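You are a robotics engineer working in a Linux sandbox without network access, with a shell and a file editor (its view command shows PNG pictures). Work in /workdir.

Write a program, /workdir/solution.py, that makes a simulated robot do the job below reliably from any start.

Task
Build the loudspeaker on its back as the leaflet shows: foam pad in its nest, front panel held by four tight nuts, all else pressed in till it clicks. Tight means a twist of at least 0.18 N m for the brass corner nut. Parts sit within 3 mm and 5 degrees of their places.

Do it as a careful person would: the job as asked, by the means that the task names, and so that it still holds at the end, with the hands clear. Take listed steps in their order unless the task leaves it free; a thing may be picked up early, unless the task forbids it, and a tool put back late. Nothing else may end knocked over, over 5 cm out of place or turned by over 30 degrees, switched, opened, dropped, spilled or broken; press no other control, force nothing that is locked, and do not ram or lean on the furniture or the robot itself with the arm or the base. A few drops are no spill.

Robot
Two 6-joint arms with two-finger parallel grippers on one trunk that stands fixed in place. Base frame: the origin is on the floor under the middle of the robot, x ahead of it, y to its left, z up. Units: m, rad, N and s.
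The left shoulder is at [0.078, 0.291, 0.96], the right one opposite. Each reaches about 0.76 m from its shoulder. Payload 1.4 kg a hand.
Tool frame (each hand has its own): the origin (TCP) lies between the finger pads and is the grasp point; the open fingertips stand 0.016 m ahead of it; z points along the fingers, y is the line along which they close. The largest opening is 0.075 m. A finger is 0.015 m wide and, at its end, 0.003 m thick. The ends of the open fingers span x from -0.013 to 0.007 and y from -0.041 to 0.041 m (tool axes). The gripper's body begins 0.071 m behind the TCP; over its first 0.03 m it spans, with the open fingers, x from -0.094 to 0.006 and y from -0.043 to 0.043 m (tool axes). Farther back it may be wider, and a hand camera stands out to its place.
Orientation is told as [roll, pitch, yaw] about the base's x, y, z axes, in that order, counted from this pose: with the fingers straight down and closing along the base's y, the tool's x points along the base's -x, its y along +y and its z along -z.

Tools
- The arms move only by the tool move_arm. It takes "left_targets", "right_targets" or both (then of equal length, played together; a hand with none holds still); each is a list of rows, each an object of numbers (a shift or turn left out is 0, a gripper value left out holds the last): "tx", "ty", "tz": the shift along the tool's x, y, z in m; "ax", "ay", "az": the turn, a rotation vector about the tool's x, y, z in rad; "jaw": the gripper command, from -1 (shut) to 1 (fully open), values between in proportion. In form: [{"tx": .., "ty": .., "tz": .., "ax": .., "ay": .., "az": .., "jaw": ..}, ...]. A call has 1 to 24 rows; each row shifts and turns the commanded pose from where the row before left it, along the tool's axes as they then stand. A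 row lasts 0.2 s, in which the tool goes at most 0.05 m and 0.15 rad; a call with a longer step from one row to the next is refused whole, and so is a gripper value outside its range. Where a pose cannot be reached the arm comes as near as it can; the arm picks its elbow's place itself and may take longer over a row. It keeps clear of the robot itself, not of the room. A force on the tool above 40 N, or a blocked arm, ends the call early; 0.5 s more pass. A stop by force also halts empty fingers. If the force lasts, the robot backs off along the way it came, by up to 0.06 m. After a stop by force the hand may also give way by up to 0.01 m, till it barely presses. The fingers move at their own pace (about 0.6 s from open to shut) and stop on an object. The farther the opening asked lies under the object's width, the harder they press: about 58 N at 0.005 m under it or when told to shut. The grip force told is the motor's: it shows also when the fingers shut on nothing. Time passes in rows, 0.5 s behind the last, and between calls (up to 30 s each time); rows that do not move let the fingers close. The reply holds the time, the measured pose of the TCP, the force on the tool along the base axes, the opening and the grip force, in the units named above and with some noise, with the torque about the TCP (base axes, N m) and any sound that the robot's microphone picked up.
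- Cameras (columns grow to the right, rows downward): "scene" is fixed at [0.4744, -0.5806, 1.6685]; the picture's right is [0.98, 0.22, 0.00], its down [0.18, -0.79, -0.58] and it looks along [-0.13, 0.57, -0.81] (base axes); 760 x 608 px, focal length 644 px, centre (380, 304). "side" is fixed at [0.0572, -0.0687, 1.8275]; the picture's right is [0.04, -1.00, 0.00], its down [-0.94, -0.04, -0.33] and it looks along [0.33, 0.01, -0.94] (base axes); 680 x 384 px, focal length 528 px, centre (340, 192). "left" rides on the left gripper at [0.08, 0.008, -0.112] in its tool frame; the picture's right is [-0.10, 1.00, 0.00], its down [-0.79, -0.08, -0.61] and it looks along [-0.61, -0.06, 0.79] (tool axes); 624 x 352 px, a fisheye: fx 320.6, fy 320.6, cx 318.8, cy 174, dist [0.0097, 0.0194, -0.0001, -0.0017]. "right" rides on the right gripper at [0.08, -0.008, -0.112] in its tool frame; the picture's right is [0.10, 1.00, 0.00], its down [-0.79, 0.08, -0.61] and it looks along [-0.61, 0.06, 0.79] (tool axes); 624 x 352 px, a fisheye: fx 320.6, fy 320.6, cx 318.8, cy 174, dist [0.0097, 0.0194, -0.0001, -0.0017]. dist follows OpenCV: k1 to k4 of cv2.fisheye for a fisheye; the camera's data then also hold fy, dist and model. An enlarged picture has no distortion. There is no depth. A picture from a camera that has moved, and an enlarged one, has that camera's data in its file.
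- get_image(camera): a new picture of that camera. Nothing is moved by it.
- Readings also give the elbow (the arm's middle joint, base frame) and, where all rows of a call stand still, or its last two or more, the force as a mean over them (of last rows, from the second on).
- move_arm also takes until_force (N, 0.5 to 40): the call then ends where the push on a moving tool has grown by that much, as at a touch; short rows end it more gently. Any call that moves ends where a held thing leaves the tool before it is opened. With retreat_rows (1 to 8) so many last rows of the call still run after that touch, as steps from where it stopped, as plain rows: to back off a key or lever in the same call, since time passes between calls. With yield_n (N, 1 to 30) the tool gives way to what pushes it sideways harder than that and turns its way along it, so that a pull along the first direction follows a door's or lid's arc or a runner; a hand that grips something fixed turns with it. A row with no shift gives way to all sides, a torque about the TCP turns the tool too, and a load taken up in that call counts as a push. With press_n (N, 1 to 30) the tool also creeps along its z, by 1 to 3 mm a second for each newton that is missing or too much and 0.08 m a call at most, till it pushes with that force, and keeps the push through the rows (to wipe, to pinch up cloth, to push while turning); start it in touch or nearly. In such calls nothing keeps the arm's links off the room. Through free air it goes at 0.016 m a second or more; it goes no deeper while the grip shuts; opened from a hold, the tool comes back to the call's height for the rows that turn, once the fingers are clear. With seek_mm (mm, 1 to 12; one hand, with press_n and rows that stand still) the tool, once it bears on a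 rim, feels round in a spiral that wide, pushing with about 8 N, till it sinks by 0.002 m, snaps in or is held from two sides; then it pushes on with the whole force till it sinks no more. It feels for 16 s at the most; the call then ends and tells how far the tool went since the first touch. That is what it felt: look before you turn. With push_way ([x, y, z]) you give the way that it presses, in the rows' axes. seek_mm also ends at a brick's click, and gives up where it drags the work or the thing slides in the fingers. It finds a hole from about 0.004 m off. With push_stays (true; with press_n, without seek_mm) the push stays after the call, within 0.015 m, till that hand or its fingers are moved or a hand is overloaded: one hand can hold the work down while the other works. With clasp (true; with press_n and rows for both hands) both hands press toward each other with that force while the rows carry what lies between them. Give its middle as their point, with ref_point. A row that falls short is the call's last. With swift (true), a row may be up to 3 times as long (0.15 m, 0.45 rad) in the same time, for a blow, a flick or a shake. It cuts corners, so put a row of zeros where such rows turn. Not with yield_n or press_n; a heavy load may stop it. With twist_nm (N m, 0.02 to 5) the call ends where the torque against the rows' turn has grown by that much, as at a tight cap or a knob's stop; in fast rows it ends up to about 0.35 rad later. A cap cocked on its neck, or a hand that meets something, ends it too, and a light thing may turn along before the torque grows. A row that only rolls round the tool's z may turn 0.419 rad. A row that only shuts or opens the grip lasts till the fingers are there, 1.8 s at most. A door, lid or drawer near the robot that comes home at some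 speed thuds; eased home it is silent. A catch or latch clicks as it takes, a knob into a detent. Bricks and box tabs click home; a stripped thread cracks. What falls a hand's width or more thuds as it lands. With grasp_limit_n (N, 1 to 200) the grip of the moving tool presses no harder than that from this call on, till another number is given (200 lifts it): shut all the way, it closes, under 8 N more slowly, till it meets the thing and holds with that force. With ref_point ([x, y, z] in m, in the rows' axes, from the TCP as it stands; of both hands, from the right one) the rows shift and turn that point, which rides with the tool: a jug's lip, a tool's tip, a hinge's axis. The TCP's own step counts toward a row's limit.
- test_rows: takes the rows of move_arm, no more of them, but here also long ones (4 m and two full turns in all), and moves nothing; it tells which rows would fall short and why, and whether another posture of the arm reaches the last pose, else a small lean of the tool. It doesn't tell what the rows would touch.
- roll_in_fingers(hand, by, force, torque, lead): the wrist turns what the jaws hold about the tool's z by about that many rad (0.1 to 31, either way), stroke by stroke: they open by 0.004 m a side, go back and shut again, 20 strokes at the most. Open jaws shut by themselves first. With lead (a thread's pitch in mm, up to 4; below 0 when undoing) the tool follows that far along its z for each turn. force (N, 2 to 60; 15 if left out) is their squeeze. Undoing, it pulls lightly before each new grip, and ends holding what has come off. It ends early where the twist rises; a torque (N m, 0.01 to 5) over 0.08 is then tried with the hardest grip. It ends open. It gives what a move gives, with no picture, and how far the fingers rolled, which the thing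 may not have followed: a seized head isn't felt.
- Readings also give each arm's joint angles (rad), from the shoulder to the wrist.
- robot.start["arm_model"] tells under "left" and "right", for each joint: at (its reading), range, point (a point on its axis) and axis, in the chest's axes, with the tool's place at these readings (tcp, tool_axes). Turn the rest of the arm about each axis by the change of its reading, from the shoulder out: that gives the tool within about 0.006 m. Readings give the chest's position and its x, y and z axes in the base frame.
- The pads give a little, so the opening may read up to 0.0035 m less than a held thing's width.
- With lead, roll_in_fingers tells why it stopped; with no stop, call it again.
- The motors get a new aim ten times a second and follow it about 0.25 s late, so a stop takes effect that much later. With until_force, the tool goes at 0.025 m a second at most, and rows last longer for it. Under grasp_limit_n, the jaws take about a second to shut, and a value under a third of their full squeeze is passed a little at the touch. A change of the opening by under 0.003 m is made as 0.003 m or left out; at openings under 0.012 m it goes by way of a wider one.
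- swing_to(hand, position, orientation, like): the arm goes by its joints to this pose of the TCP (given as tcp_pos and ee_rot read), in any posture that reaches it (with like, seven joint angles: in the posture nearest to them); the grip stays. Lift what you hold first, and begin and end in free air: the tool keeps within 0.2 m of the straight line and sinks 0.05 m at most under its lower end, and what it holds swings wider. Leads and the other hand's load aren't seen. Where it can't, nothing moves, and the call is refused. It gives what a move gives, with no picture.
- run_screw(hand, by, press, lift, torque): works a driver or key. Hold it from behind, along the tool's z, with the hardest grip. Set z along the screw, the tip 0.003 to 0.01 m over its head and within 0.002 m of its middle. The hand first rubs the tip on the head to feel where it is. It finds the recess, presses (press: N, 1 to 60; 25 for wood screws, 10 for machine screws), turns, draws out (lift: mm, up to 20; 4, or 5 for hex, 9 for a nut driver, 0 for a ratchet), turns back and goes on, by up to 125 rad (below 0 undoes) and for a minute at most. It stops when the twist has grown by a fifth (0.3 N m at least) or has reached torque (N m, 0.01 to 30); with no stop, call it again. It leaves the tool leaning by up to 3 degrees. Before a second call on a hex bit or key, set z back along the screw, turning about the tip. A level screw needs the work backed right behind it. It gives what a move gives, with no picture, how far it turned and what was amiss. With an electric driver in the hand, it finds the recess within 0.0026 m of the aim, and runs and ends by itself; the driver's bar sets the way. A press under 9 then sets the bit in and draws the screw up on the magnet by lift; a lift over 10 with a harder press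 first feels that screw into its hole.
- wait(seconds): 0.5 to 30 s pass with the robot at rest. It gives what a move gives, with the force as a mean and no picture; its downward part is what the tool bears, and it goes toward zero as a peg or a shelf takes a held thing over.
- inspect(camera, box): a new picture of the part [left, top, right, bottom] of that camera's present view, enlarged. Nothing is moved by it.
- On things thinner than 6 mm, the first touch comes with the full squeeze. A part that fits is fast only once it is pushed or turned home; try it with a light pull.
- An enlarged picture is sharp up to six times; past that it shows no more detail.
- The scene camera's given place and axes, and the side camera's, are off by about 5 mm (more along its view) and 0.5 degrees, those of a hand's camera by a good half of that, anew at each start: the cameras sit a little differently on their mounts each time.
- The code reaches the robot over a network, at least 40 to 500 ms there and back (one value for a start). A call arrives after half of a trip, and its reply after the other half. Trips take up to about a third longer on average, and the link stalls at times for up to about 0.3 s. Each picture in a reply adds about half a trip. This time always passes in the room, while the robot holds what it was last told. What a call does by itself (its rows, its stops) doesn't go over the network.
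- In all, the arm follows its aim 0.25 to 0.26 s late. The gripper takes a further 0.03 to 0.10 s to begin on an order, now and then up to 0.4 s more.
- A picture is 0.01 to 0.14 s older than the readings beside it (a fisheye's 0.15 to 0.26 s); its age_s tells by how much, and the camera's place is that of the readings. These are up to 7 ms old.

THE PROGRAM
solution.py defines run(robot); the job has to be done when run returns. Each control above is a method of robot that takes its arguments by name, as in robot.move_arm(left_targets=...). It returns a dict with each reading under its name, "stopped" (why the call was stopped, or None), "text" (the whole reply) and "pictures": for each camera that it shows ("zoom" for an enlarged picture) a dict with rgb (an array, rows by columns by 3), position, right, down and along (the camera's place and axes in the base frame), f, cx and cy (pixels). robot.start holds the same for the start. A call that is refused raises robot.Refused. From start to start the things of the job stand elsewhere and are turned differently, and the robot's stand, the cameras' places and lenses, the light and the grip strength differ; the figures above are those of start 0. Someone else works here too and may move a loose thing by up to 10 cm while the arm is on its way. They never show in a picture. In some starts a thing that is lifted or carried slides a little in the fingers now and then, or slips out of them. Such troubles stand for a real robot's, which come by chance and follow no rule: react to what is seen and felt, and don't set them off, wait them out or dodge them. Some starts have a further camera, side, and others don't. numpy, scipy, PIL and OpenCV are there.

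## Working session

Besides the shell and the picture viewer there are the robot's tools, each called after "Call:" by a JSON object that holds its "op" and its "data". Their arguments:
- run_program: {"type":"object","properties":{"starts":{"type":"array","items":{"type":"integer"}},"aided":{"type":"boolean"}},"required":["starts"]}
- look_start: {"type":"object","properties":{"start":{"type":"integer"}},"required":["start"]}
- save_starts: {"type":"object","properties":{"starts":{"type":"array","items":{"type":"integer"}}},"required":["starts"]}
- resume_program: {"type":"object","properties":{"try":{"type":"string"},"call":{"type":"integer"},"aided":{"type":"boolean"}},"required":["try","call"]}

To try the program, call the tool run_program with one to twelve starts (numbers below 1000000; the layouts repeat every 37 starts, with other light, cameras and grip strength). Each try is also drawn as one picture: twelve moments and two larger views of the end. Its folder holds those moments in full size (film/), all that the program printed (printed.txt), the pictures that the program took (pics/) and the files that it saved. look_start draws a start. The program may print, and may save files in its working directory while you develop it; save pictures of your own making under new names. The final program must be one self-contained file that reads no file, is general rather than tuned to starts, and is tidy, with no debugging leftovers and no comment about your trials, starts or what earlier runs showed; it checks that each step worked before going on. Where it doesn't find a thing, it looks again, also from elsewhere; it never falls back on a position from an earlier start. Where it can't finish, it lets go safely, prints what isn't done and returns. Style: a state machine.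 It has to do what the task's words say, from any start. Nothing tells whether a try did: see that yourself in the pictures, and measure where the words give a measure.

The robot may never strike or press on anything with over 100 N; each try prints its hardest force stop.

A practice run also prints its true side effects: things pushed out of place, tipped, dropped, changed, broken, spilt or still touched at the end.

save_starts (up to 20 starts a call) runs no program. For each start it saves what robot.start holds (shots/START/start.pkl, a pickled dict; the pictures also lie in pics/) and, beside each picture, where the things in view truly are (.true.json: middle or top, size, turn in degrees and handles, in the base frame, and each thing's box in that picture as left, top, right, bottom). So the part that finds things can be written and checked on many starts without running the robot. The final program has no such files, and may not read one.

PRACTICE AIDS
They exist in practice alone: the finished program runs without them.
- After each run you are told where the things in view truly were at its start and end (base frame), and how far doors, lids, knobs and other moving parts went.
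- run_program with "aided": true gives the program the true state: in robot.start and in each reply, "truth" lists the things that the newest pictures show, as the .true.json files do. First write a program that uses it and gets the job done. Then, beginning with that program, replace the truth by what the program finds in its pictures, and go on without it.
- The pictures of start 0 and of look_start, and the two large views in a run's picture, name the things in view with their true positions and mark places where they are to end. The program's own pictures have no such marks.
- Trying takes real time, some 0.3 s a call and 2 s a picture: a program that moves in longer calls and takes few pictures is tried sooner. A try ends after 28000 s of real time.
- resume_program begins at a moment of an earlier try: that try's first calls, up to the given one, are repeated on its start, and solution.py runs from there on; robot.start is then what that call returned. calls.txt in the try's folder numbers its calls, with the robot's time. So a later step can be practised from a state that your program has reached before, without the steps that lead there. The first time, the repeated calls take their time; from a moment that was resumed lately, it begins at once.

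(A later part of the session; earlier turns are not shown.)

```bash
cd /workdir; ls; ls src dev; wc -l src/*
```

```text
build.py
dev
pics
runs
shots
solution.py
src
start0
tools_sum.py
view
dev:
__pycache__
ba.py
ba2.py
base.py
c1.py
c2.py
c3.py
c4.py
cal1.py
collect.py
d24.py
e60.py
ed.py
exp.py
f1.py
fb.py
fs.py
fs.sh
geo1.py
geo2.py
geo3.py
geo4.py
geo5.py
geo6.py
harness.py
jobs.txt
lg
lib.py
m1.py
mont.py
names.py
nut1.py
poses.pkl
r1.py
r2.py
reach.py
st.py
stiff.py
t1.py
t2.py
t3.py
t4.py
t5.py
t50.py
t51.py
t52.py
t6.py
t7.py
vis.py
vis0.py

src:
10_math.py
20_vision.py
30_models.py
40_arm.py
50_scene.py
55_find.py
60_plan.py
65_bench.py
70_builder.py
90_main.py
   133 src/10_math.py
   301 src/20_vision.py
   143 src/30_models.py
   436 src/40_arm.py
   220 src/50_scene.py
   201 src/55_find.py
   222 src/60_plan.py
   217 src/65_bench.py
   414 src/70_builder.py
     4 src/90_main.py
  2291 total
```

```bash
cd /workdir; cat src/70_builder.py
```

```text
# ---------------------------------------------------------------- the state machine

State = Enum("State", "SURVEY CHOOSE SEARCH LOOK PLAN PICK SET_DOWN INSERT CHECK PRESS SCREW TIGHTEN RECOVER FINISH DONE")
MAX_TROUBLES, MAX_STATES = 14, 120
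PRESS_FORCES = (4, 9, 15, 21, 27, 32)
RUNNING_GRIP, SEATING_TWIST, TIGHT_TWIST = 14, 0.15, 0.36
FREE_THREAD, NUT_STIFFNESS = 0.006, 1.5


class Step:
    """A step of the leaflet, and how it has gone so far."""

    def __init__(self, name, seat):
        self.name, self.seat = name, shift(np.array(seat) * MM)
        self.troubles = self.states = self.searches = self.presses = self.deliveries = self.false_stops = 0
        self.clicks, self.last_seen, self.stroke, self.unconfirmed = None, None, None, False


class Builder:
    """Each state is a method that does one thing, checks it and returns the next state."""

    def __init__(self, robot):
        self.bench, self.steps = Bench(robot), [Step(*step) for step in LEAFLET]
        self.thing = self.move = self.trouble = None
        self.final = self.aside = self.surveyed = False

    @property
    def scene(self):
        return self.bench.scene

    @property
    def step(self):
        return self.steps[0]

    @property
    def seat(self):
        return self.scene.cabinet.T @ self.step.seat

    @property
    def clicked(self):
        return self.thing.kind.clicks and self.step.clicks is not None and self.bench.link.clicks > self.step.clicks

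    def run(self, state=State.SURVEY):
        while state is not State.DONE:
            try:
                state = self.enter(state)
            except Exception as trouble:
                self.trouble, state = trouble, State.RECOVER
                self.step.troubles += 1

    def enter(self, state):
        if self.steps:
            self.step.states += 1
            if self.step.states > MAX_STATES or self.step.troubles > MAX_TROUBLES:
                state = State.FINISH
        return getattr(self, state.name.lower())()

    def survey(self):
        """Finds the board, learns where the hands truly are, and finds the parts."""
        self.bench.find_board()
        views = self.bench.calibrate()
        self.bench.take_stock(views + self.bench.tiles(), [step.name for step in self.steps])
        self.surveyed = True
        return State.CHOOSE

    def choose(self):
        """Takes up the leaflet's next step with the handiest part for it."""
        if not self.steps:
            return State.FINISH
        things = self.scene.loose(self.step.name)
        if not things:
            return State.SEARCH
        self.thing = min(things, key=lambda thing: thing.failures + np.linalg.norm(thing.middle - self.seat[:3, 3]))
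        self.aside = False
        return State.LOOK

    def search(self):
        """Looks for a missing part: round the place where it was last seen, and next time all over the table."""
        bench, step = self.bench, self.step
        step.searches += 1
        if step.last_seen is not None and step.searches % 2:
            views = bench.views_round(step.last_seen)
        else:
            views = [view for arm in bench.arms for view in bench.outlooks(arm)] + bench.tiles()
            self.scene.things = [thing for thing in self.scene.things if thing.seated or thing is self.scene.panel]
            step.troubles += 2
            if step.searches > 3:
                bench.mirages.clear()
        bench.take_stock(views, [step.name for step in self.steps])
        return State.CHOOSE

    def look(self):
        """Finds how the part lies; of the capacitor also which end is the silver one."""
        bench, thing = self.bench, self.thing
        if thing.misses > 2 or not (bench.examine(thing) or bench.examine(thing, unit(Z + np.cross(Z, bench.arm.T[:3, 0])))):
            self.scene.things.remove(thing)
            bench.mirages.append((thing.kind, thing.middle))
            self.step.last_seen = thing.middle
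            return State.SEARCH
        if thing.kind.name == "capacitor":
            near = thing.T[:3, 2] * np.sign(thing.T[:3, 2] @ (bench.arm.chain.base - thing.middle))
            for end in (near, -near):
                if thing.up < 0.5:
                    bench.examine(thing, unit(end + 0.5 * Z))
        return State.PLAN

    def plan(self):
        """Plans the part's next move. If there is none, another part is tried, or a neighbour is put aside."""
        thing = self.thing
        self.step.deliveries = self.step.presses = 0
        try:
            self.move, self.final = plan_move(self.scene, self.bench.arms, thing, None if self.aside else self.seat)
        except NoWay as trouble:
            thing.failures += 1
            self.trouble, self.step.troubles = trouble, self.step.troubles + 1
            near = [other for other in self.scene.things if not other.seated and other.failures < thing.failures
                    and other is not self.scene.panel and np.linalg.norm(other.middle - thing.middle) < other.kind.reach + 0.07]
            if self.aside or not near or any(other.failures < thing.failures for other in self.scene.loose(self.step.name)):
                return State.CHOOSE
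            self.thing, self.aside = min(near, key=lambda other: np.linalg.norm(other.middle - thing.middle)), True
            return State.LOOK
        return State.PICK

    def pick(self):
        """Looks once more from just above the part, grips it and lifts it."""
        bench, thing, move, planned = self.bench, self.thing, self.move, self.thing.T
        arm, kind = move.arm, thing.kind
        bench.travel(arm, shift(0, 0, PICK_LIFT) @ move.pick.T, move.pick.opening)
        self.step.unconfirmed = not bench.sight_resting(arm, thing) and not self.step.unconfirmed
        T = bench.goal = thing.T @ inv(planned) @ move.pick.T
        change = gap(move.pick.T, T)
        if self.step.unconfirmed:
            return State.LOOK
        if np.linalg.norm(change[:3]) > 0.005 or np.linalg.norm(change[3:]) > 10 * DEG:
            return State.PLAN
        arm.glide(shift(0, 0, 0.012) @ T)
        arm.arrive(T)
        arm.trim(np.zeros(3), T[:3, 3], 0.0012, tries=3)
        arm.set_opening(0, grasp_limit_n=kind.grip)
        if not 0.55 * move.width < arm.opening < move.width + 0.007:
            thing.misses += 1
            raise Lost(f"the fingers missed the {kind.name}")
        thing.T = pinched(thing, move.G, arm.T)
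        if not kind.soft:
            bench.sight_resting(arm, thing, tilt=0.02)
        arm.held, arm.H, arm.calibration.load = thing, inv(arm.T) @ thing.T, kind.weight
        arm.rise(PICK_LIFT)
        self.check_hold()
        return State.INSERT if self.final else State.SET_DOWN

    def check_hold(self):
        if self.move.arm.opening < 0.5 * self.move.width:
            raise Trouble(f"the {self.thing.kind.name} has slipped out of the fingers")

    def hand_for(self, T):
        """The hand's pose, as near as may be to the planned one, that puts the held part at T."""
        kind, H, planned = self.thing.kind, self.move.arm.H, self.move.place.T
        if kind.turns:
            return min(T @ kind.spins() @ inv(H), key=lambda hand: np.linalg.norm(gap(hand, planned)[3:]))
        R = swing((planned @ H)[:3, 2], T[:3, 2]) @ planned[:3, :3]
        return pose(R, moved(T, kind.middle) - R @ moved(H, kind.middle))

    def let_go(self):
        arm = self.move.arm
        arm.calibration.load = 0.0
        arm.relax()
        self.thing.T, arm.held = arm.T @ arm.H, None
        arm.set_opening(self.move.place.opening, grasp_limit_n=200)
        arm.rise(0.03)

    def set_down(self):
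        """Puts the part down, to take it anew or to have it out of the way."""
        arm, kind, place = self.move.arm, self.thing.kind, self.move.place.T @ inv(self.move.G)
        self.bench.travel(arm, shift(0, 0, 0.02) @ self.hand_for(place))
        self.check_hold()
        self.bench.sight_held(arm)
        arm.glide(shift(0, 0, 0.005) @ self.hand_for(place))
        arm.glide(shift(0, 0, -0.002) @ self.hand_for(place), pace=0.15, free=False)
        for _ in range(2):
            height = (moved(arm.T @ arm.H, kind.middle) - moved(place, kind.middle))[2]
            if height > 0.0015:
                arm.lower(arm.H[:3, 3], height + 0.001)
        if height > 0.004:
            arm.barred.append(self.bench.goal)
        self.let_go()
        self.thing.T = shift(0, 0, (moved(place, kind.middle) - self.thing.middle)[2]) @ self.thing.T
        return State.CHOOSE if self.aside else State.LOOK

    def insert(self):
        """Lines the held part up with its seat by sight, works it in and presses it home."""
        bench, step, kind, arm = self.bench, self.step, self.thing.kind, self.move.arm
        step.deliveries += 1
        step.clicks = bench.link.clicks
        bench.travel(arm, self.hand_for(shift(0, 0, kind.entry + kind.hover) @ self.seat))
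        self.check_hold()
        seat = self.sight_seat(arm)
        if kind.name == "nut":
            step.seat = bench.sight_stud(arm, step.seat)
        arm.glide(self.hand_for(shift(0, 0, kind.entry + 0.004) @ seat), pace=0.3)
        seat = self.sight_seat(arm)
        (self.thread_on if kind.name == "nut" else self.fit_in)(arm, seat)
        self.let_go()
        return State.SCREW if kind.name == "nut" else State.CHECK

    def fit_in(self, arm, seat):
        kind, tip = self.thing.kind, arm.H[:3, 3]
        arm.trim(tip, seat[:3, 3] + kind.entry * Z, 0.0005, self.hand_for(seat)[:3, :3] if kind.turns else None, (0.002, 0.006))
        arm.lower(tip, moved(arm.T, tip)[2] - seat[2, 3] - max(kind.entry - 0.0045, -0.0005))
        self.work_in(seat, max(kind.entry - 0.0035, 0.0035 if kind.short else 0.002))
        arm.glide(self.hand_for(shift(0, 0, kind.short) @ seat), pace=0.15, free=False)
        self.work_in(seat, kind.short + 0.0025)
        if not kind.short:
            self.bear_on(arm, tip, PRESS_FORCES if kind.clicks else (3,))

    def thread_on(self, arm, seat):
        """Sets the held nut down on the stud's end, sees how far off it is, and sets it down anew till it drops on."""
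        tip, entry = arm.H[:3, 3], self.thing.kind.entry
        q, move, sight = arm.q, seat[:3, 3] + entry * Z - moved(arm.T, tip), seat[:3, 3] - moved(arm.T, arm.eye)
        doubts = 0.0003 * np.array([unit(np.cross(Z, sight)), unit(sight * [1, 1, 0]) / unit(sight)[2]])
        for count in range(20):
            q = q + arm.fine_step(tip, move, None)[0]
            arm.touch_down(q, tip)
            off = self.bench.sight_landing(arm, self.step.seat[:3, 3] + entry * Z)
            if off[2] < (FREE_THREAD - entry) / 2 and np.linalg.norm((moved(arm.T, tip) - seat[:3, 3])[:2]) < 0.007:
                return
            wish = np.sqrt(max(count - 2, 0) / 2) * np.array([np.cos(2.4 * count), np.sin(2.4 * count)]) @ doubts
            move = (wish - off) * [1, 1, 0]
            move = unit(move) * (min(0.7 * np.linalg.norm(move), 0.002) if count else min(np.linalg.norm(move), 0.004))
        raise Trouble("the nut does not go on its stud")

    def sight_seat(self, arm):
        if arm.held:
            self.bench.sight_held(arm)
        return self.bench.sight_cabinet(arm, self.seat[:3, 3]) @ self.step.seat

    def work_in(self, seat, height):
        """Rubs the held part to and fro over its seat, in a widening spiral, till it has sunk to that height."""
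        arm, kind, tip, drag = self.move.arm, self.thing.kind, self.move.arm.H[:3, 3], 0.2
        for count in range(24):
            here = moved(arm.T, tip)
            if here[2] - seat[2, 3] < height or self.clicked:
                return
            move = (seat[:3, 3] - here + turn(Z * 2.4 * count) @ X * 0.0005 * np.sqrt(count)) * [1, 1, 0]
            move += 0.001 * unit(move)
            angle = gap(arm.T, self.hand_for(seat))[5] + 0.0004 / kind.reach * (count % 3 - 1) if kind.turns else None
            force = 2 + count % 4 // 3 * 2
            arm.rub(tip, move, angle, force, drag * force)
            drag = np.clip(drag + 50 * (here + move - moved(arm.T, tip)) @ unit(move), 0, 0.8)
        raise Trouble(f"the {kind.name} does not go in")

    def bear_on(self, arm, point, forces):
        """Pushes down harder and harder, till the part clicks or the hand slides off."""
        start = moved(arm.T, point)
        for force in forces:
            if self.clicked or np.linalg.norm(moved(arm.T, point) - start) > 0.007 + self.thing.kind.short + 0.0007 * force:
                break
            arm.push(point, force)
        arm.relax()

    def check(self):
        """A click tells that the part is home; without one, it is looked at."""
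        bench, thing, kind = self.bench, self.thing, self.thing.kind
        if self.clicked:
            return self.done()
        arm, on_studs = bench.face(thing), thing is self.scene.panel
        seat = self.seat if on_studs else self.sight_seat(arm)
        if not bench.sight_resting(arm, thing, lift=0.003, tilt=0.03, perhaps=seat):
            return State.LOOK
        aside, above = np.linalg.norm((thing.middle - moved(seat, kind.middle))[:2]), thing.T[2, 3] - seat[2, 3]
        turned = min(np.linalg.norm(gap(T, thing.T)[3:]) for T in seat @ kind.spins()) if kind.turns else tilt_of(thing.T)
        aside -= 0.003 * on_studs
        if not kind.clicks and aside < 0.0025 and above < 0.0025 and turned < 3.5 * DEG and tilt_of(thing.T) < 0.003 / kind.reach:
            return self.done()
        pressable = aside < 0.004 and above < kind.entry + 0.002 and turned < 15 * DEG
        return State.PRESS if pressable and self.step.presses < 3 else State.PLAN

    def press(self):
        """Presses the part home with the fingertips."""
        thing, kind, before = self.thing, self.thing.kind, self.thing.T
        self.step.presses += 1
        arm, T = plan_press(self.scene, self.bench.arms, thing)
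        self.bench.travel(arm, shift(0, 0, 0.015) @ T, kind.press.opening)
        self.bench.sight_resting(arm, thing)
        T = shift((thing.T - before)[:3, 3]) @ T
        arm.arrive(shift(0, 0, 0.004) @ T)
        arm.trim(FINGERTIP, moved(T, FINGERTIP), 0.0008, above=(0.002, 0.004), tries=3)
        arm.glide(shift(0, 0, min(self.seat[2, 3] - thing.T[2, 3], 0)) @ T, pace=0.15, free=False)
        self.bear_on(arm, FINGERTIP, PRESS_FORCES if kind.clicks else (3, 6))
        arm.rise(0.03)
        return State.CHECK

    def done(self):
        self.thing.T, self.thing.seated = self.seat, True
        self.steps.pop(0)
        return State.CHOOSE

    def sight_nut(self):
        """The pose of the nut's seat as the turning arm sees it, and how high the nut still stands above it."""
        nut, step = self.thing, self.step
        if step.stroke is None:
            nut.T = shift(0, 0, FREE_THREAD) @ self.seat
            step.stroke = plan_stroke(self.scene, self.bench.arms, nut, self.seat)
        stroke, arm = step.stroke, step.stroke.arm
        if arm is not self.bench.arm or np.linalg.norm(arm.T[:3, 3] - nut.middle) > 0.02:
            self.bench.travel(arm, on_nut(stroke, nut.T[:3, 3] + 0.012 * Z, stroke.middle), NUT_OPENING)
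        seat = self.sight_seat(arm)
        T = shift(0, 0, nut.T[2, 3] - self.seat[2, 3]) @ seat
        found = refine([arm.look("close", at=nut.middle)], nut.kind, T, self.scene.parts(nut), 0.0003, 0.003)
        if found.score < SEEN:
            step.stroke = None
            raise Lost("the nut is not on its stud")
        height = found.T[2, 3] - seat[2, 3]
        nut.T = shift(0, 0, height) @ self.seat
        return seat, height

    def screw(self):
        """Runs the nut down with a few strokes of a light grip, till it bears on the panel."""
        seat, height = self.sight_nut()
        stroke, arm = self.step.stroke, self.step.stroke.arm
        if height > FREE_THREAD + 0.003:
            self.step.stroke = None
            return State.PLAN
        span = stroke.first - stroke.last
        for _ in range(int(np.clip(2.5 * 2 * np.pi / span, 3, 6))):
            base = seat[:3, 3] + max(height, 0) * Z
            back = nut_arc(stroke, base, heading_of(arm.T, stroke.middle), stroke.first, hop=0.004)
            arm.play([arm.q + arm.lead(STILL)] + arm.sweep(back), rest=3, pace=2.5, opening=NUT_OPENING, then=0.015,
                     swift=True, grasp_limit_n=RUNNING_GRIP)
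            try:
                arm.play(arm.sweep(nut_arc(stroke, base, stroke.first, stroke.last), push=2 if height > 0.004 else 0.5),
                         pace=2.5, swift=True, twist_nm=SEATING_TWIST + 0.04 * self.step.false_stops)
            except OutOfReach:
                raise
            except Stopped:
                self.off_nut(arm)
                return State.TIGHTEN
            height -= span / (2 * np.pi) * MM
        self.thing.T = shift(0, 0, max(height, 0)) @ self.seat
        arm.play([arm.q + arm.lead(STILL)], rest=1, opening=NUT_OPENING)
        return State.SCREW if height > -0.001 else State.TIGHTEN

    def off_nut(self, arm):
        arm.relax()
        arm.set_opening(NUT_OPENING)
        arm.rise(0.022)

    def tighten(self):
        """Turns the nut on in small steps with the full grip, till it stands the twist."""
        seat, height = self.sight_nut()
        stroke, arm, base = self.step.stroke, self.step.stroke.arm, seat[:3, 3]
        self.step.false_stops += 1
        if height > 0.003:
            return State.SCREW
        heading, twist = min(stroke.first, stroke.middle + 50 * DEG), 0.0
        T = on_nut(stroke, base, heading)
        self.bench.travel(arm, shift(0, 0, 0.008) @ T, NUT_OPENING)
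        arm.arrive(T)
        arm.trim(np.zeros(3), T[:3, 3], 0.0012, tries=3)
        arm.set_opening(0, grasp_limit_n=200)
        if not 0.017 < arm.opening < 0.026:
            raise Trouble("the fingers missed the nut")
        grip = inv(T) @ arm.T
        while twist < TIGHT_TWIST and heading > stroke.last:
            step = np.clip((TIGHT_TWIST + 0.05 - twist) / NUT_STIFFNESS, 2 * DEG, 10 * DEG)
            arm.play(arm.sweep(on_nut(stroke, base, heading - step * np.array([0, 1])) @ grip)[1:], rest=2, pace=0.6)
            heading, twist = heading - step, arm.torque[2]
        holds = twist >= TIGHT_TWIST and arm.opening > 0.017
        self.off_nut(arm)
        return self.done() if holds else State.SCREW

    def recover(self):
        """Backs the hand off after a trouble, and finds the state to go on from."""
        bench, arm, trouble = self.bench, self.bench.arm, self.trouble
        print(f"{self.step.name}: {trouble}")
        arm.read(bench.link("wait", seconds=1))
        if isinstance(trouble, OutOfReach):
            arm.barred.append(bench.goal)
            self.step.stroke = None
        if arm.held and arm.opening < 0.5 * self.move.width:
            arm.held.T = self.scene.dropped(arm.held.kind, arm.T @ arm.H)
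            arm.held, arm.calibration.load = None, 0.0
        arm.relax()
        if not arm.held:
            arm.set_opening(arm.opening + 0.012, grasp_limit_n=200)
        arm.rise(0.03)
        if not self.surveyed:
            self.step.troubles += 3
            return State.SURVEY
        if arm.held:
            if not self.final or self.step.deliveries > 2 or isinstance(trouble, OutOfReach):
                self.move, self.final = self.move._replace(place=self.move.pick), False
            return State.INSERT if self.final else State.SET_DOWN
        if self.thing not in self.scene.things or self.thing.seated:
            return State.CHOOSE
        if np.linalg.norm((self.thing.T - self.seat)[:2, 3]) < 0.005 and not self.aside and not isinstance(trouble, Lost):
            return State.SCREW if self.step.name == "nut" else State.CHECK
        return State.LOOK

    def finish(self):
        """Lets go of what is still held, takes the hands clear and tells what is not done."""
        for arm in self.bench.arms:
            with suppress(Exception):
                if arm.held:
                    self.move = self.move._replace(place=self.move.pick)
                    self.set_down()
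            with suppress(Exception):
                self.bench.park(arm)
        if self.steps:
            print(f"Not done: {', '.join(step.name for step in self.steps)} ({self.trouble})")
        else:
            print("The loudspeaker is built.")
        return State.DONE
```

```bash
cd /workdir; cat src/40_arm.py
```

```text
# ---------------------------------------------------------------- one arm

JOINTS = [0, 1, 3, 4, 5, 6]
SQUARE = np.array([0, 0, np.pi / 2, 0, np.pi / 2, 0])
STIFFNESS = np.array([80.0, 80, 80, 10, 10, 10])
LINK_MASS = np.array([1.3, 0.9, 0.45, 0.4, 0.7])
MAX_OPENING = 0.075
# Calibration: joint zeros, sag, backlash, shift and tilt of the base, shift and tilt of the hand.
CAL_SPREAD = np.r_[[.02, .02, .02, .04, .05, .06], [1e-6, 1e-3, 3e-3, 6e-3, 8e-3, 1e-6], [1e-6] * 3, .012, 1e-6, 1e-6,
                   [7e-4] * 6, [.012] * 3, [.015] * 2, [.004] * 3, [.004] * 2]
CAL_USUAL = np.r_[[0] * 6, [0, 1e-3, 2e-3, 5e-3, 5e-3, 0], [0] * 3, .008, 0, 0,
                  [-2.2e-3, -1.3e-3, -2e-4, -4e-4, -1.5e-3, -1.2e-3], [0] * 10]


class Chain:
    """The kinematics of an arm as its readings tell them."""

    def __init__(self, start, side):
        model = start["arm_model"][side]
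        chest = np.array(start["chest position"])
        self.range = np.array(model["range"])[JOINTS]
        self.zero = np.array(model["at"])[JOINTS]
        self.points = np.array(model["point"])[JOINTS] + chest
        self.axes = unit(np.array(model["axis"])[JOINTS])
        u, _, vt = np.linalg.svd(np.array(model["tool_axes"]).T)
        self.tool = pose(u @ vt, np.array(model["tcp"]) + chest)
        self.tool, self.points, self.axes = self.links(SQUARE)
        self.zero = SQUARE
        self.sense = np.sign((self.axes * [Z, Y, Y, Y, Z, X]).sum(1))
        self.base, self.shoulder, elbow, pitch = self.points[:4]
        wrist = np.r_[self.points[4, :2], self.points[5, 2]]
        self.wrist_in_tool = moved(inv(self.tool), wrist)
        self.lengths = [np.linalg.norm(d) for d in (elbow - self.shoulder, pitch - elbow, wrist - pitch)]
        self.crook = np.arctan2(*(pitch - elbow)[[0, 2]])

    def links(self, q):
        """The tool's pose, and a point on each joint's axis with that axis."""
        R, p, points, axes = np.eye(3), np.zeros(3), np.empty((6, 3)), np.empty((6, 3))
        for i in range(6):
            points[i], axes[i] = R @ self.points[i] + p, R @ self.axes[i]
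            R = R @ turn(self.axes[i] * (q[i] - self.zero[i]))
            p = points[i] - R @ self.points[i]
        return pose(R, p) @ self.tool, points, axes

    def jacobian(self, q):
        T, points, axes = self.links(q)
        return T, np.vstack([np.cross(axes, T[:3, 3] - points).T, axes.T])

    def solve(self, T):
        """Joint angles for many poses at once, and how far they stay inside the arm's limits (rad)."""
        upper, fore, neck = self.lengths
        w = T[..., :3, :3] @ self.wrist_in_tool + T[..., :3, 3] - self.base
        a1 = np.arctan2(w[..., 1], w[..., 0])
        M = turn(np.multiply.outer(-a1, Z)) @ T[..., :3, :3] @ self.tool[:3, :3].T
        pitch = np.arctan2(-M[..., 2, 0], M[..., 0, 0])
        r = np.hypot(w[..., 0], w[..., 1]) - (self.shoulder - self.base)[0] - neck * np.cos(pitch)
        h = w[..., 2] - (self.shoulder - self.base)[2] + neck * np.sin(pitch)
        c = (r * r + h * h - upper ** 2 - fore ** 2) / (2 * upper * fore)
        bend = np.arccos(np.clip(c, -1, 1))
        a2 = np.arctan2(r, h) - np.arctan2(fore * np.sin(bend), upper + fore * np.cos(bend))
        a3 = bend - self.crook
        q = SQUARE + self.sense * np.stack([a1, a2, a3, wrap(pitch - a2 - a3), np.arcsin(np.clip(M[..., 1, 0], -1, 1)),
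                                            np.arctan2(-M[..., 1, 2], M[..., 1, 1])], -1)
        room = np.minimum(q - self.range[:, 0], self.range[:, 1] - q)
        room[..., 2] = np.minimum(room[..., 2], bend - 0.3 - 3 * np.maximum(c - 1, 0))
        room[..., 4] -= 0.25
        return q, room.min(-1)

    def exact(self, T):
        q = self.solve(T)[0]
        C, J = self.jacobian(q)
        return q + np.linalg.solve(J.T @ J + 1e-6 * np.eye(6), J.T @ gap(C, T))

    def weight(self, q, load):
        """The torque that the arm's own weight and a load (N) put on each joint."""
        T, p, axes = self.links(q)
        middles = np.array([(p[1] + p[2]) / 2, (p[2] + p[3]) / 2, p[4], p[5], moved(T, [-0.044, 0, -0.09]), T[:3, 3]])
        weights = np.r_[9.81 * LINK_MASS, load]
        levers = np.array([weights[max(i - 1, 0):] @ (middles[max(i - 1, 0):] - p[i]) for i in range(6)])
        return levers[:, 0] * axes[:, 1] - levers[:, 1] * axes[:, 0]


class Calibration:
    """Where the hand truly is at given joint readings, learnt from what its camera sees."""

    def __init__(self, chain):
        self.chain, self.values, self.seen = chain, CAL_USUAL.copy(), []
        self.cov, self.load = np.diag(CAL_SPREAD ** 2), 0.0

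    def terms(self, q, slack):
        torque = self.chain.weight(q, self.load)
        return np.hstack([np.eye(6), np.diag(torque), np.diag(np.tanh(torque / 0.03)), np.diag(slack)])

    def ends(self):
        v = self.values
        R = turn(np.r_[v[27:29], 0])
        base = pose(R, v[24:27] + self.chain.shoulder - R @ self.chain.shoulder)
        return base, pose(turn(np.r_[v[32:34], 0]), v[29:32])

    def true(self, q, slack):
        base, hand = self.ends()
        return base @ self.chain.links(q + self.terms(q, slack) @ self.values[:24])[0] @ hand

    def rough_joints(self, T):
        """Joint readings for many true poses, sag and backlash left out, with the room to the limits."""
        base, hand = self.ends()
        q, room = self.chain.solve(inv(base) @ T @ inv(hand))
        q = q - self.values[:6]
        return q, np.minimum(room, np.minimum(q - self.chain.range[:, 0], self.chain.range[:, 1] - q).min(-1))

    def joints(self, T, slack):
        base, hand = self.ends()
        true = q = self.chain.exact(inv(base) @ T @ inv(hand))
        for _ in range(2):
            q = true - self.terms(q, slack) @ self.values[:24]
        return q

    def slopes(self, q, slack):
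        T, J = self.chain.jacobian(q + self.values[:6])
        lever = T[:3, 3] - self.chain.shoulder
        return np.c_[J @ self.terms(q, slack), np.eye(6)[:, :3], np.r_[np.cross(X, lever), X], np.r_[np.cross(Y, lever), Y],
                     np.r_[T[:3, :3], np.zeros((3, 3))], np.r_[np.zeros((3, 2)), T[:3, :2]]]

    def doubt(self, q, slack):
        """Covariance of the hand's true pose."""
        A = self.slopes(q, slack)
        return A @ self.cov @ A.T + np.diag([5e-4] * 3 + [2e-3] * 3) ** 2

    def learn(self, q, slack, T, cov):
        self.seen.append((q, slack, T, np.linalg.inv(cov + np.diag([3e-4] * 3 + [1.2e-3] * 3) ** 2)))
        for rounds in range(4):
            H = np.diag(CAL_SPREAD ** -2.0)
            g = H @ (CAL_USUAL - self.values)
            for q, slack, T, W in self.seen:
                A, e = self.slopes(q, slack), gap(self.true(q, slack), T)
                W = W / (1 + (e @ W @ e / 25 if rounds else 0))
                H, g = H + A.T @ W @ A, g + A.T @ W @ e
            self.cov = np.linalg.inv(H)
            self.values = self.values + self.cov @ g


class Link:
    """Calls the robot's controls and counts the clicks that its microphone picks up."""

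    def __init__(self, robot):
        self.robot, self.start, self.clicks, self.arms = robot, robot.start, 0, []

    def __call__(self, control, **arguments):
        try:
            reply = getattr(self.robot, control)(**arguments)
        except self.robot.Refused as refusal:
            raise Stopped(str(refusal)) from None
        self.clicks += any(line.startswith("heard") and ("snap" in line or "click" in line)
                           for line in reply["text"].splitlines())
        return reply


# A moving joint trails its command by its sag plus or minus its play (rad); both are learnt on the way.
USUAL_SAG = np.array([0, -3.5, -3, 0, 0, 0]) * 1e-3
USUAL_PLAY = np.array([7.5, 25, 14, 16, 12.5, 13]) * 1e-3
WRIST_LAG, BREAKAWAY = np.array([0, 0, 0, 0.45, 0.45, 0.45]), 0.04
LIFT, FINE_JOINTS = 1, [1, 3, 4, 5]
STILL = np.zeros(6)
ZOOMS = {"wide": 210, "normal": 160, "close": 100}


def jaw(opening):
    return float(np.clip(2 * opening / MAX_OPENING - 1, -1, 1))


class Arm:
    """Moves one arm by its joints, allowing for their friction, and takes pictures with its camera."""

    def __init__(self, link, side):
        self.link, self.side, self.sign = link, side, 1 if side == "left" else -1
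        link.arms.append(self)
        self.chain = Chain(link.start, side)
        self.calibration = Calibration(self.chain)
        self.q = None
        self.read(link.start)
        self.aim, self.way, self.adrift = self.q.copy(), STILL, True
        self.sag, self.play_width = USUAL_SAG.copy(), USUAL_PLAY.copy()
        picture = link.start["pictures"][side]
        self.camera = inv(self.reading) @ View(picture).T
        self.lens = picture["f"], picture["cx"], picture["cy"], np.array(picture["rgb"].shape[1::-1])
        self.grip_frame, self.finger_doubt, self.barred = np.eye(4), 6.0, []
        self.held, self.H = None, None

    def read(self, reply):
        side = self.side
        self.reading = pose(Rotation.from_euler("xyz", reply[f"{side}_ee_rot"]).as_matrix() @ FINGERS_DOWN,
                            reply[f"{side}_tcp_pos"])
        before, self.q = self.q, self.chain.exact(self.reading)
        if before is not None:
            pulled = self.aim - self.q - self.lead(STILL)
            self.way = np.where((np.abs(self.q - before) > 0.002) | (np.abs(pulled) > 0.7 * self.play_width),
                                np.sign(pulled), self.way)
        self.force, self.torque = np.array(reply[f"{side}_force"]), np.array(reply[f"{side}_ft_torque"])
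        self.opening = reply[f"{side}_gripper_width"]

    @property
    def T(self):
        """Where the hand truly is."""
        return self.calibration.true(self.q, self.way) @ self.grip_frame

    @property
    def eye(self):
        """The camera's place in the hand's axes."""
        return (inv(self.grip_frame) @ self.camera)[:3, 3]

    def hulls(self):
        """Boxes round the arm's links."""
        joints = np.vstack([self.chain.links(self.q)[1][1:], moved(self.T, [self.eye, -0.04 * (X + Z)])])
        cube = 0.05 * grid((-1, 1), (-1, 1), (-1, 1))
        return [np.vstack([a + cube, b + cube]) for a, b in zip(joints, joints[1:])]

    def joints(self, T, way=STILL):
        return self.calibration.joints(T @ inv(self.grip_frame), way)

    def rates(self, point):
        """How a point of the hand (tool axes) shifts and turns with each joint."""
        T, J = self.chain.jacobian(self.q)
        return np.vstack([J[:3] + np.cross(J[3:].T, T[:3, :3] @ point).T, J[3:]])

    def bearing(self, force, point=np.zeros(3)):
        """How far the commands must lead the joints for the hand to push with this force at this point."""
        return self.rates(point)[:3].T @ force / STIFFNESS

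    def lead(self, way):
        return self.sag + way * self.play_width + self.bearing(self.calibration.load * Z)

    def rows(self, aims, pace):
        """Rows for move_arm along straight lines in joint space, each with the aim that it ends at."""
        rows = []
        for last, aim in zip([self.aim] + aims, aims):
            count, size = 1, np.inf
            while size > pace:
                path = np.linspace(last, aim, count + 1)
                poses = np.array([self.chain.links(q)[0] for q in path])
                steps = inv(poses[:-1]) @ poses[1:]
                shifts, turns = steps[:, :3, 3], rotvec(steps[:, :3, :3])
                size = max(np.linalg.norm(shifts, axis=1).max() / 0.048, np.linalg.norm(turns, axis=1).max() / 0.145,
                           np.abs(aim - last).max() / count / 0.17)
                count = max(count + 1, int(count * size / pace))
            rows += [(q, dict(zip(("tx", "ty", "tz", "ax", "ay", "az"), values)))
                     for q, values in zip(path[1:], np.c_[shifts, turns].tolist())]
        return rows

    def send(self, rows, **options):
        """Plays the rows. A stop sets the commands of both arms back to where they are."""
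        for first in range(0, len(rows), 24):
            batch = rows[first:first + 24]
            reply = self.link("move_arm", **{f"{self.side}_targets": [row for _, row in batch]}, **options)
            self.aim = batch[-1][0]
            self.read(reply)
            if reply["stopped"] or "out of reach" in reply["text"]:
                for arm in self.link.arms:
                    arm.read(reply)
                    arm.aim, arm.adrift = arm.q + arm.lead(STILL), True
                raise Stopped(reply["stopped"]) if reply["stopped"] else OutOfReach("a pose is out of the arm's reach")

    def play(self, aims, rest=0, pace=1.0, opening=None, then=None, **options):
        """Commands the joints through the aims, then rests; the fingers go to `opening` at first and `then` in the rest."""
        rows = self.rows(list(aims) + [aims[-1]] * rest, pace)
        if opening is not None:
            rows[0][1]["jaw"] = jaw(opening)
        if then is not None:
            rows[-rest][1].update(jaw=jaw(then), tx=1e-5)
        self.send(rows, **options)

    def anchor(self):
        """Sets the command anew after a stop, in free air."""
        T = self.chain.links(self.aim)[0]
        angles = Rotation.from_matrix(T[:3, :3] @ FINGERS_DOWN).as_euler("xyz")
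        self.read(self.link("swing_to", hand=self.side, position=T[:3, 3].tolist(), orientation=angles.tolist(),
                            like=np.insert(self.aim, 2, 0).tolist()))
        self.adrift = False

    def follow(self, path, rest=2, pace=1.0, free=True, **options):
        """Takes the joints along a path, each command leading its joint by what friction holds back."""
        aims, way, run = [], STILL, STILL
        for last, q in zip([self.q] + list(path), path):
            step = q - last
            now = np.where(np.abs(step) > 0.0008, np.sign(step), way)
            run, way = np.abs(step) + run * (now == way), now
            if not aims:
                aims.append(last + self.lead(0.8 * way))
            aims.append(q + self.lead(way))
        self.play(aims, rest, pace, **options)
        if free and rest >= 2 and not self.adrift:
            miss = np.where(run > 0.012, np.clip(path[-1] - self.q, -0.015, 0.015), 0)
            self.sag = self.sag + 0.25 * miss + 0.05 * (USUAL_SAG - self.sag)
            self.play_width = np.clip(self.play_width + 0.12 * way * miss, 0.5 * USUAL_PLAY, 2 * USUAL_PLAY)

    def arrive(self, T):
        """Takes the hand slowly down to T, and makes sure that nothing has held it up."""
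        self.glide(T, pace=0.3)
        miss = gap(self.T, T)
        if np.linalg.norm(miss[:3]) > 0.009 or np.linalg.norm(miss[3:]) > 0.07:
            raise OutOfReach("something is in the hand's way")

    def glide(self, T, **options):
        """Takes the hand to T on a straight line."""
        far = gap(self.T, T)
        count = int(max(np.linalg.norm(far[:3]) / 0.016, np.linalg.norm(far[3:]) / 0.08)) + 1
        way = np.sign(self.joints(T) - self.q)
        self.follow([self.joints(P, way) for P in blend(self.T, T, np.arange(1, count + 1) / count)], **options)

    def sweep(self, poses, push=0.0):
        """Aims that take the hand briskly through the poses, pushing down with so many newtons."""
        path = np.array([self.joints(T) for T in poses])
        speeds = np.gradient(path, axis=0)
        ways = np.tanh(speeds / np.abs(speeds).max() / 0.015)
        speeds[[0, -1]] *= [[0.5], [0]]
        return [q + self.lead(way) + WRIST_LAG * speed + self.bearing(-Z * push) for q, way, speed in zip(path, ways, speeds)]

    def lifted(self, q, height):
        """The joints with the hand higher: straight up as far as the arm reaches, then by the shoulder alone."""
        T, heights = self.chain.links(q)[0], np.linspace(height, 0, 9)
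        straight = heights[np.argmax(np.r_[self.chain.solve(shift(np.outer(heights[:-1], Z)) @ T)[1] > 0.02, True])]
        q = self.chain.exact(shift(0, 0, straight) @ T) if straight else q.copy()
        q[LIFT] += (height - straight) / self.chain.jacobian(q)[1][2, LIFT]
        return q

    def rise(self, height):
        self.follow([self.lifted(self.q, height * part) for part in (0.25, 0.5, 0.75, 1)], pace=0.5)
        if self.adrift:
            self.anchor()

    def fine_step(self, point, move, angle):
        """The turns of the shoulder's lift and the wrist that shift a point of the hand and turn it about the upright."""
        rates, step = self.rates(point), np.zeros(6)
        if angle is None:
            step[FINE_JOINTS[:3]] = np.linalg.solve(rates[:3, FINE_JOINTS[:3]], move)
        else:
            step[FINE_JOINTS] = np.linalg.solve(rates[[0, 1, 2, 5]][:, FINE_JOINTS], np.r_[move, angle])
        return step, np.abs(step) * (np.linalg.norm(rates[:3], axis=0) + 0.1 * np.abs(rates[5]))

    def trim(self, point, goal, within, R=None, above=(0, 0), tries=6):
        """Brings a point of the hand (tool axes) to the goal and, if R is given, the hand to that heading.

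        The point may stay within the heights `above` the goal, on the arc along which the shoulder will lower it.
        """
        extra, last = STILL, STILL
        for _ in range(tries):
            step, effect = self.fine_step(point, goal - moved(self.T, point), None if R is None else rotvec(R @ self.T[:3, :3].T)[2])
            rate = self.rates(point)[2, LIFT]
            height = -step[LIFT] * rate
            level = above[0] - 2 * within < height < above[1] + 2 * within
            step[LIFT], effect[LIFT] = 0 if level else (np.mean(above) - height) / rate, 0 if level else np.inf
            if np.linalg.norm(effect) < within:
                return
            step *= effect > 0.5 * within
            extra = np.where(step * last > 0, extra + 0.7 * step, 0)
            aim = self.q + step + extra + self.lead(np.sign(step))
            self.play([(aim + self.q + self.lead(np.sign(step) * 0.5)) / 2, aim], rest=2)
            last = step

    def touch_down(self, q, point):
        """Lifts the hand, and lowers it till it bears lightly on what a point of it meets at about the joint angles q.

        The wrist takes a run-up, always from the same side, so that it stops at the same distance from its command.
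        """
        lift, wrist = np.eye(6)[LIFT], np.eye(6)[3] + np.eye(6)[4]
        down = lift / abs(self.rates(point)[2, LIFT])
        high, ready = q - 0.011 * down + self.lead(-lift), q + self.lead(lift + wrist)
        firm = ready + lift * (q + BREAKAWAY - ready)
        self.play([high] * 2 + [high - wrist * (0.025 + self.play_width)] * 2 + [high] + [high + wrist * self.play_width] * 3
                  + [ready - 0.008 * down, ready, firm], rest=2)

    def lower(self, point, depth):
        """Lowers the hand by the shoulder alone, which leaves the wrist at rest."""
        step = np.zeros(6)
        step[LIFT] = -depth / self.rates(point)[2, LIFT]
        self.follow([self.q + step], pace=0.1, free=False)

    def rub(self, point, move, angle, force, drag):
        """Slides a point of the hand sideways against a drag (N), while it bears down with a light force."""
        step = self.fine_step(point, move, angle)[0]
        step[LIFT] = 0
        way = np.sign(step)
        way[LIFT] = -np.sign(self.rates(point)[2, LIFT])
        base, pull = self.q + self.lead(way) + self.bearing(-Z * force, point), self.bearing(drag * unit(move), point)
        self.play([base + pull / 2 - 0.3 * np.sign(step) * self.play_width, base + pull + step / 2, base + pull + step], rest=1)

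    def push(self, point, force):
        """Pushes straight down at a point of the hand."""
        ahead = self.bearing(-Z * force, point)
        aim = self.q + ahead + self.lead(np.sign(ahead) * (np.abs(ahead) > 0.004))
        self.play([(self.aim + aim) / 2, aim], rest=1)

    def relax(self):
        self.play([self.q + self.lead(STILL)], rest=1, pace=0.3)

    def set_opening(self, opening, **options):
        self.play([self.aim], opening=opening, **options)

    def look(self, zoom="normal", at=None):
        """A picture from the hand's camera, centred on a point if one is given."""
        f, cx, cy, size = self.lens
        hand, middle = self.calibration.true(self.q, self.way), np.array([cx, cy])
        if at is not None:
            c = moved(inv(hand @ self.camera), at)
            middle = middle + f * unit(c[:2]) * np.arctan2(np.linalg.norm(c[:2]), c[2])
        half = np.array([ZOOMS[zoom], 60])
        middle = np.clip(middle, half, size - half)
        box = np.r_[middle - half, middle + half].round().astype(int).tolist()
        view = View(self.link("inspect", camera=self.side, box=box)["pictures"]["zoom"])
        view.in_hand = inv(self.reading) @ view.T
        view.T = hand @ view.in_hand
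        view.cover([moved(self.T, hull) for hull in hand_hulls(self.opening, self.finger_doubt)])
        return view

    def learn_from(self, view, landmarks):
        """Corrects the calibration, and the view's pose, by things whose places are known."""
        hand = self.calibration.true(self.q, self.way)
        twists = np.linalg.cholesky(self.calibration.doubt(self.q, self.way))
        found = fit_hard([view], landmarks, hand[:3, 3], twists)
        view.blurred.clear()
        if found.score < 0.6 or found.count < 50:
            return False
        self.calibration.learn(self.q, self.way, inv(found.move) @ hand, np.linalg.inv(found.information + np.eye(6)))
        view.T = inv(found.move) @ view.T
        return True

    def find_fingers(self, views):
        """Learns where the fingers are from views that show them open."""
        views = [copy(view) for view in views]
        for view in views:
            view.T, view.free, view.blurred = view.in_hand, np.ones_like(view.free), {}
        found = fit_hard(views, [(finger_shape(), np.eye(4))], np.zeros(3), spreads(np.eye(3) * 0.004, np.eye(3) * 0.003))
        if found.score > 0.5:
            self.grip_frame, self.finger_doubt = found.move, 1.5
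        return found.score > 0.5
```

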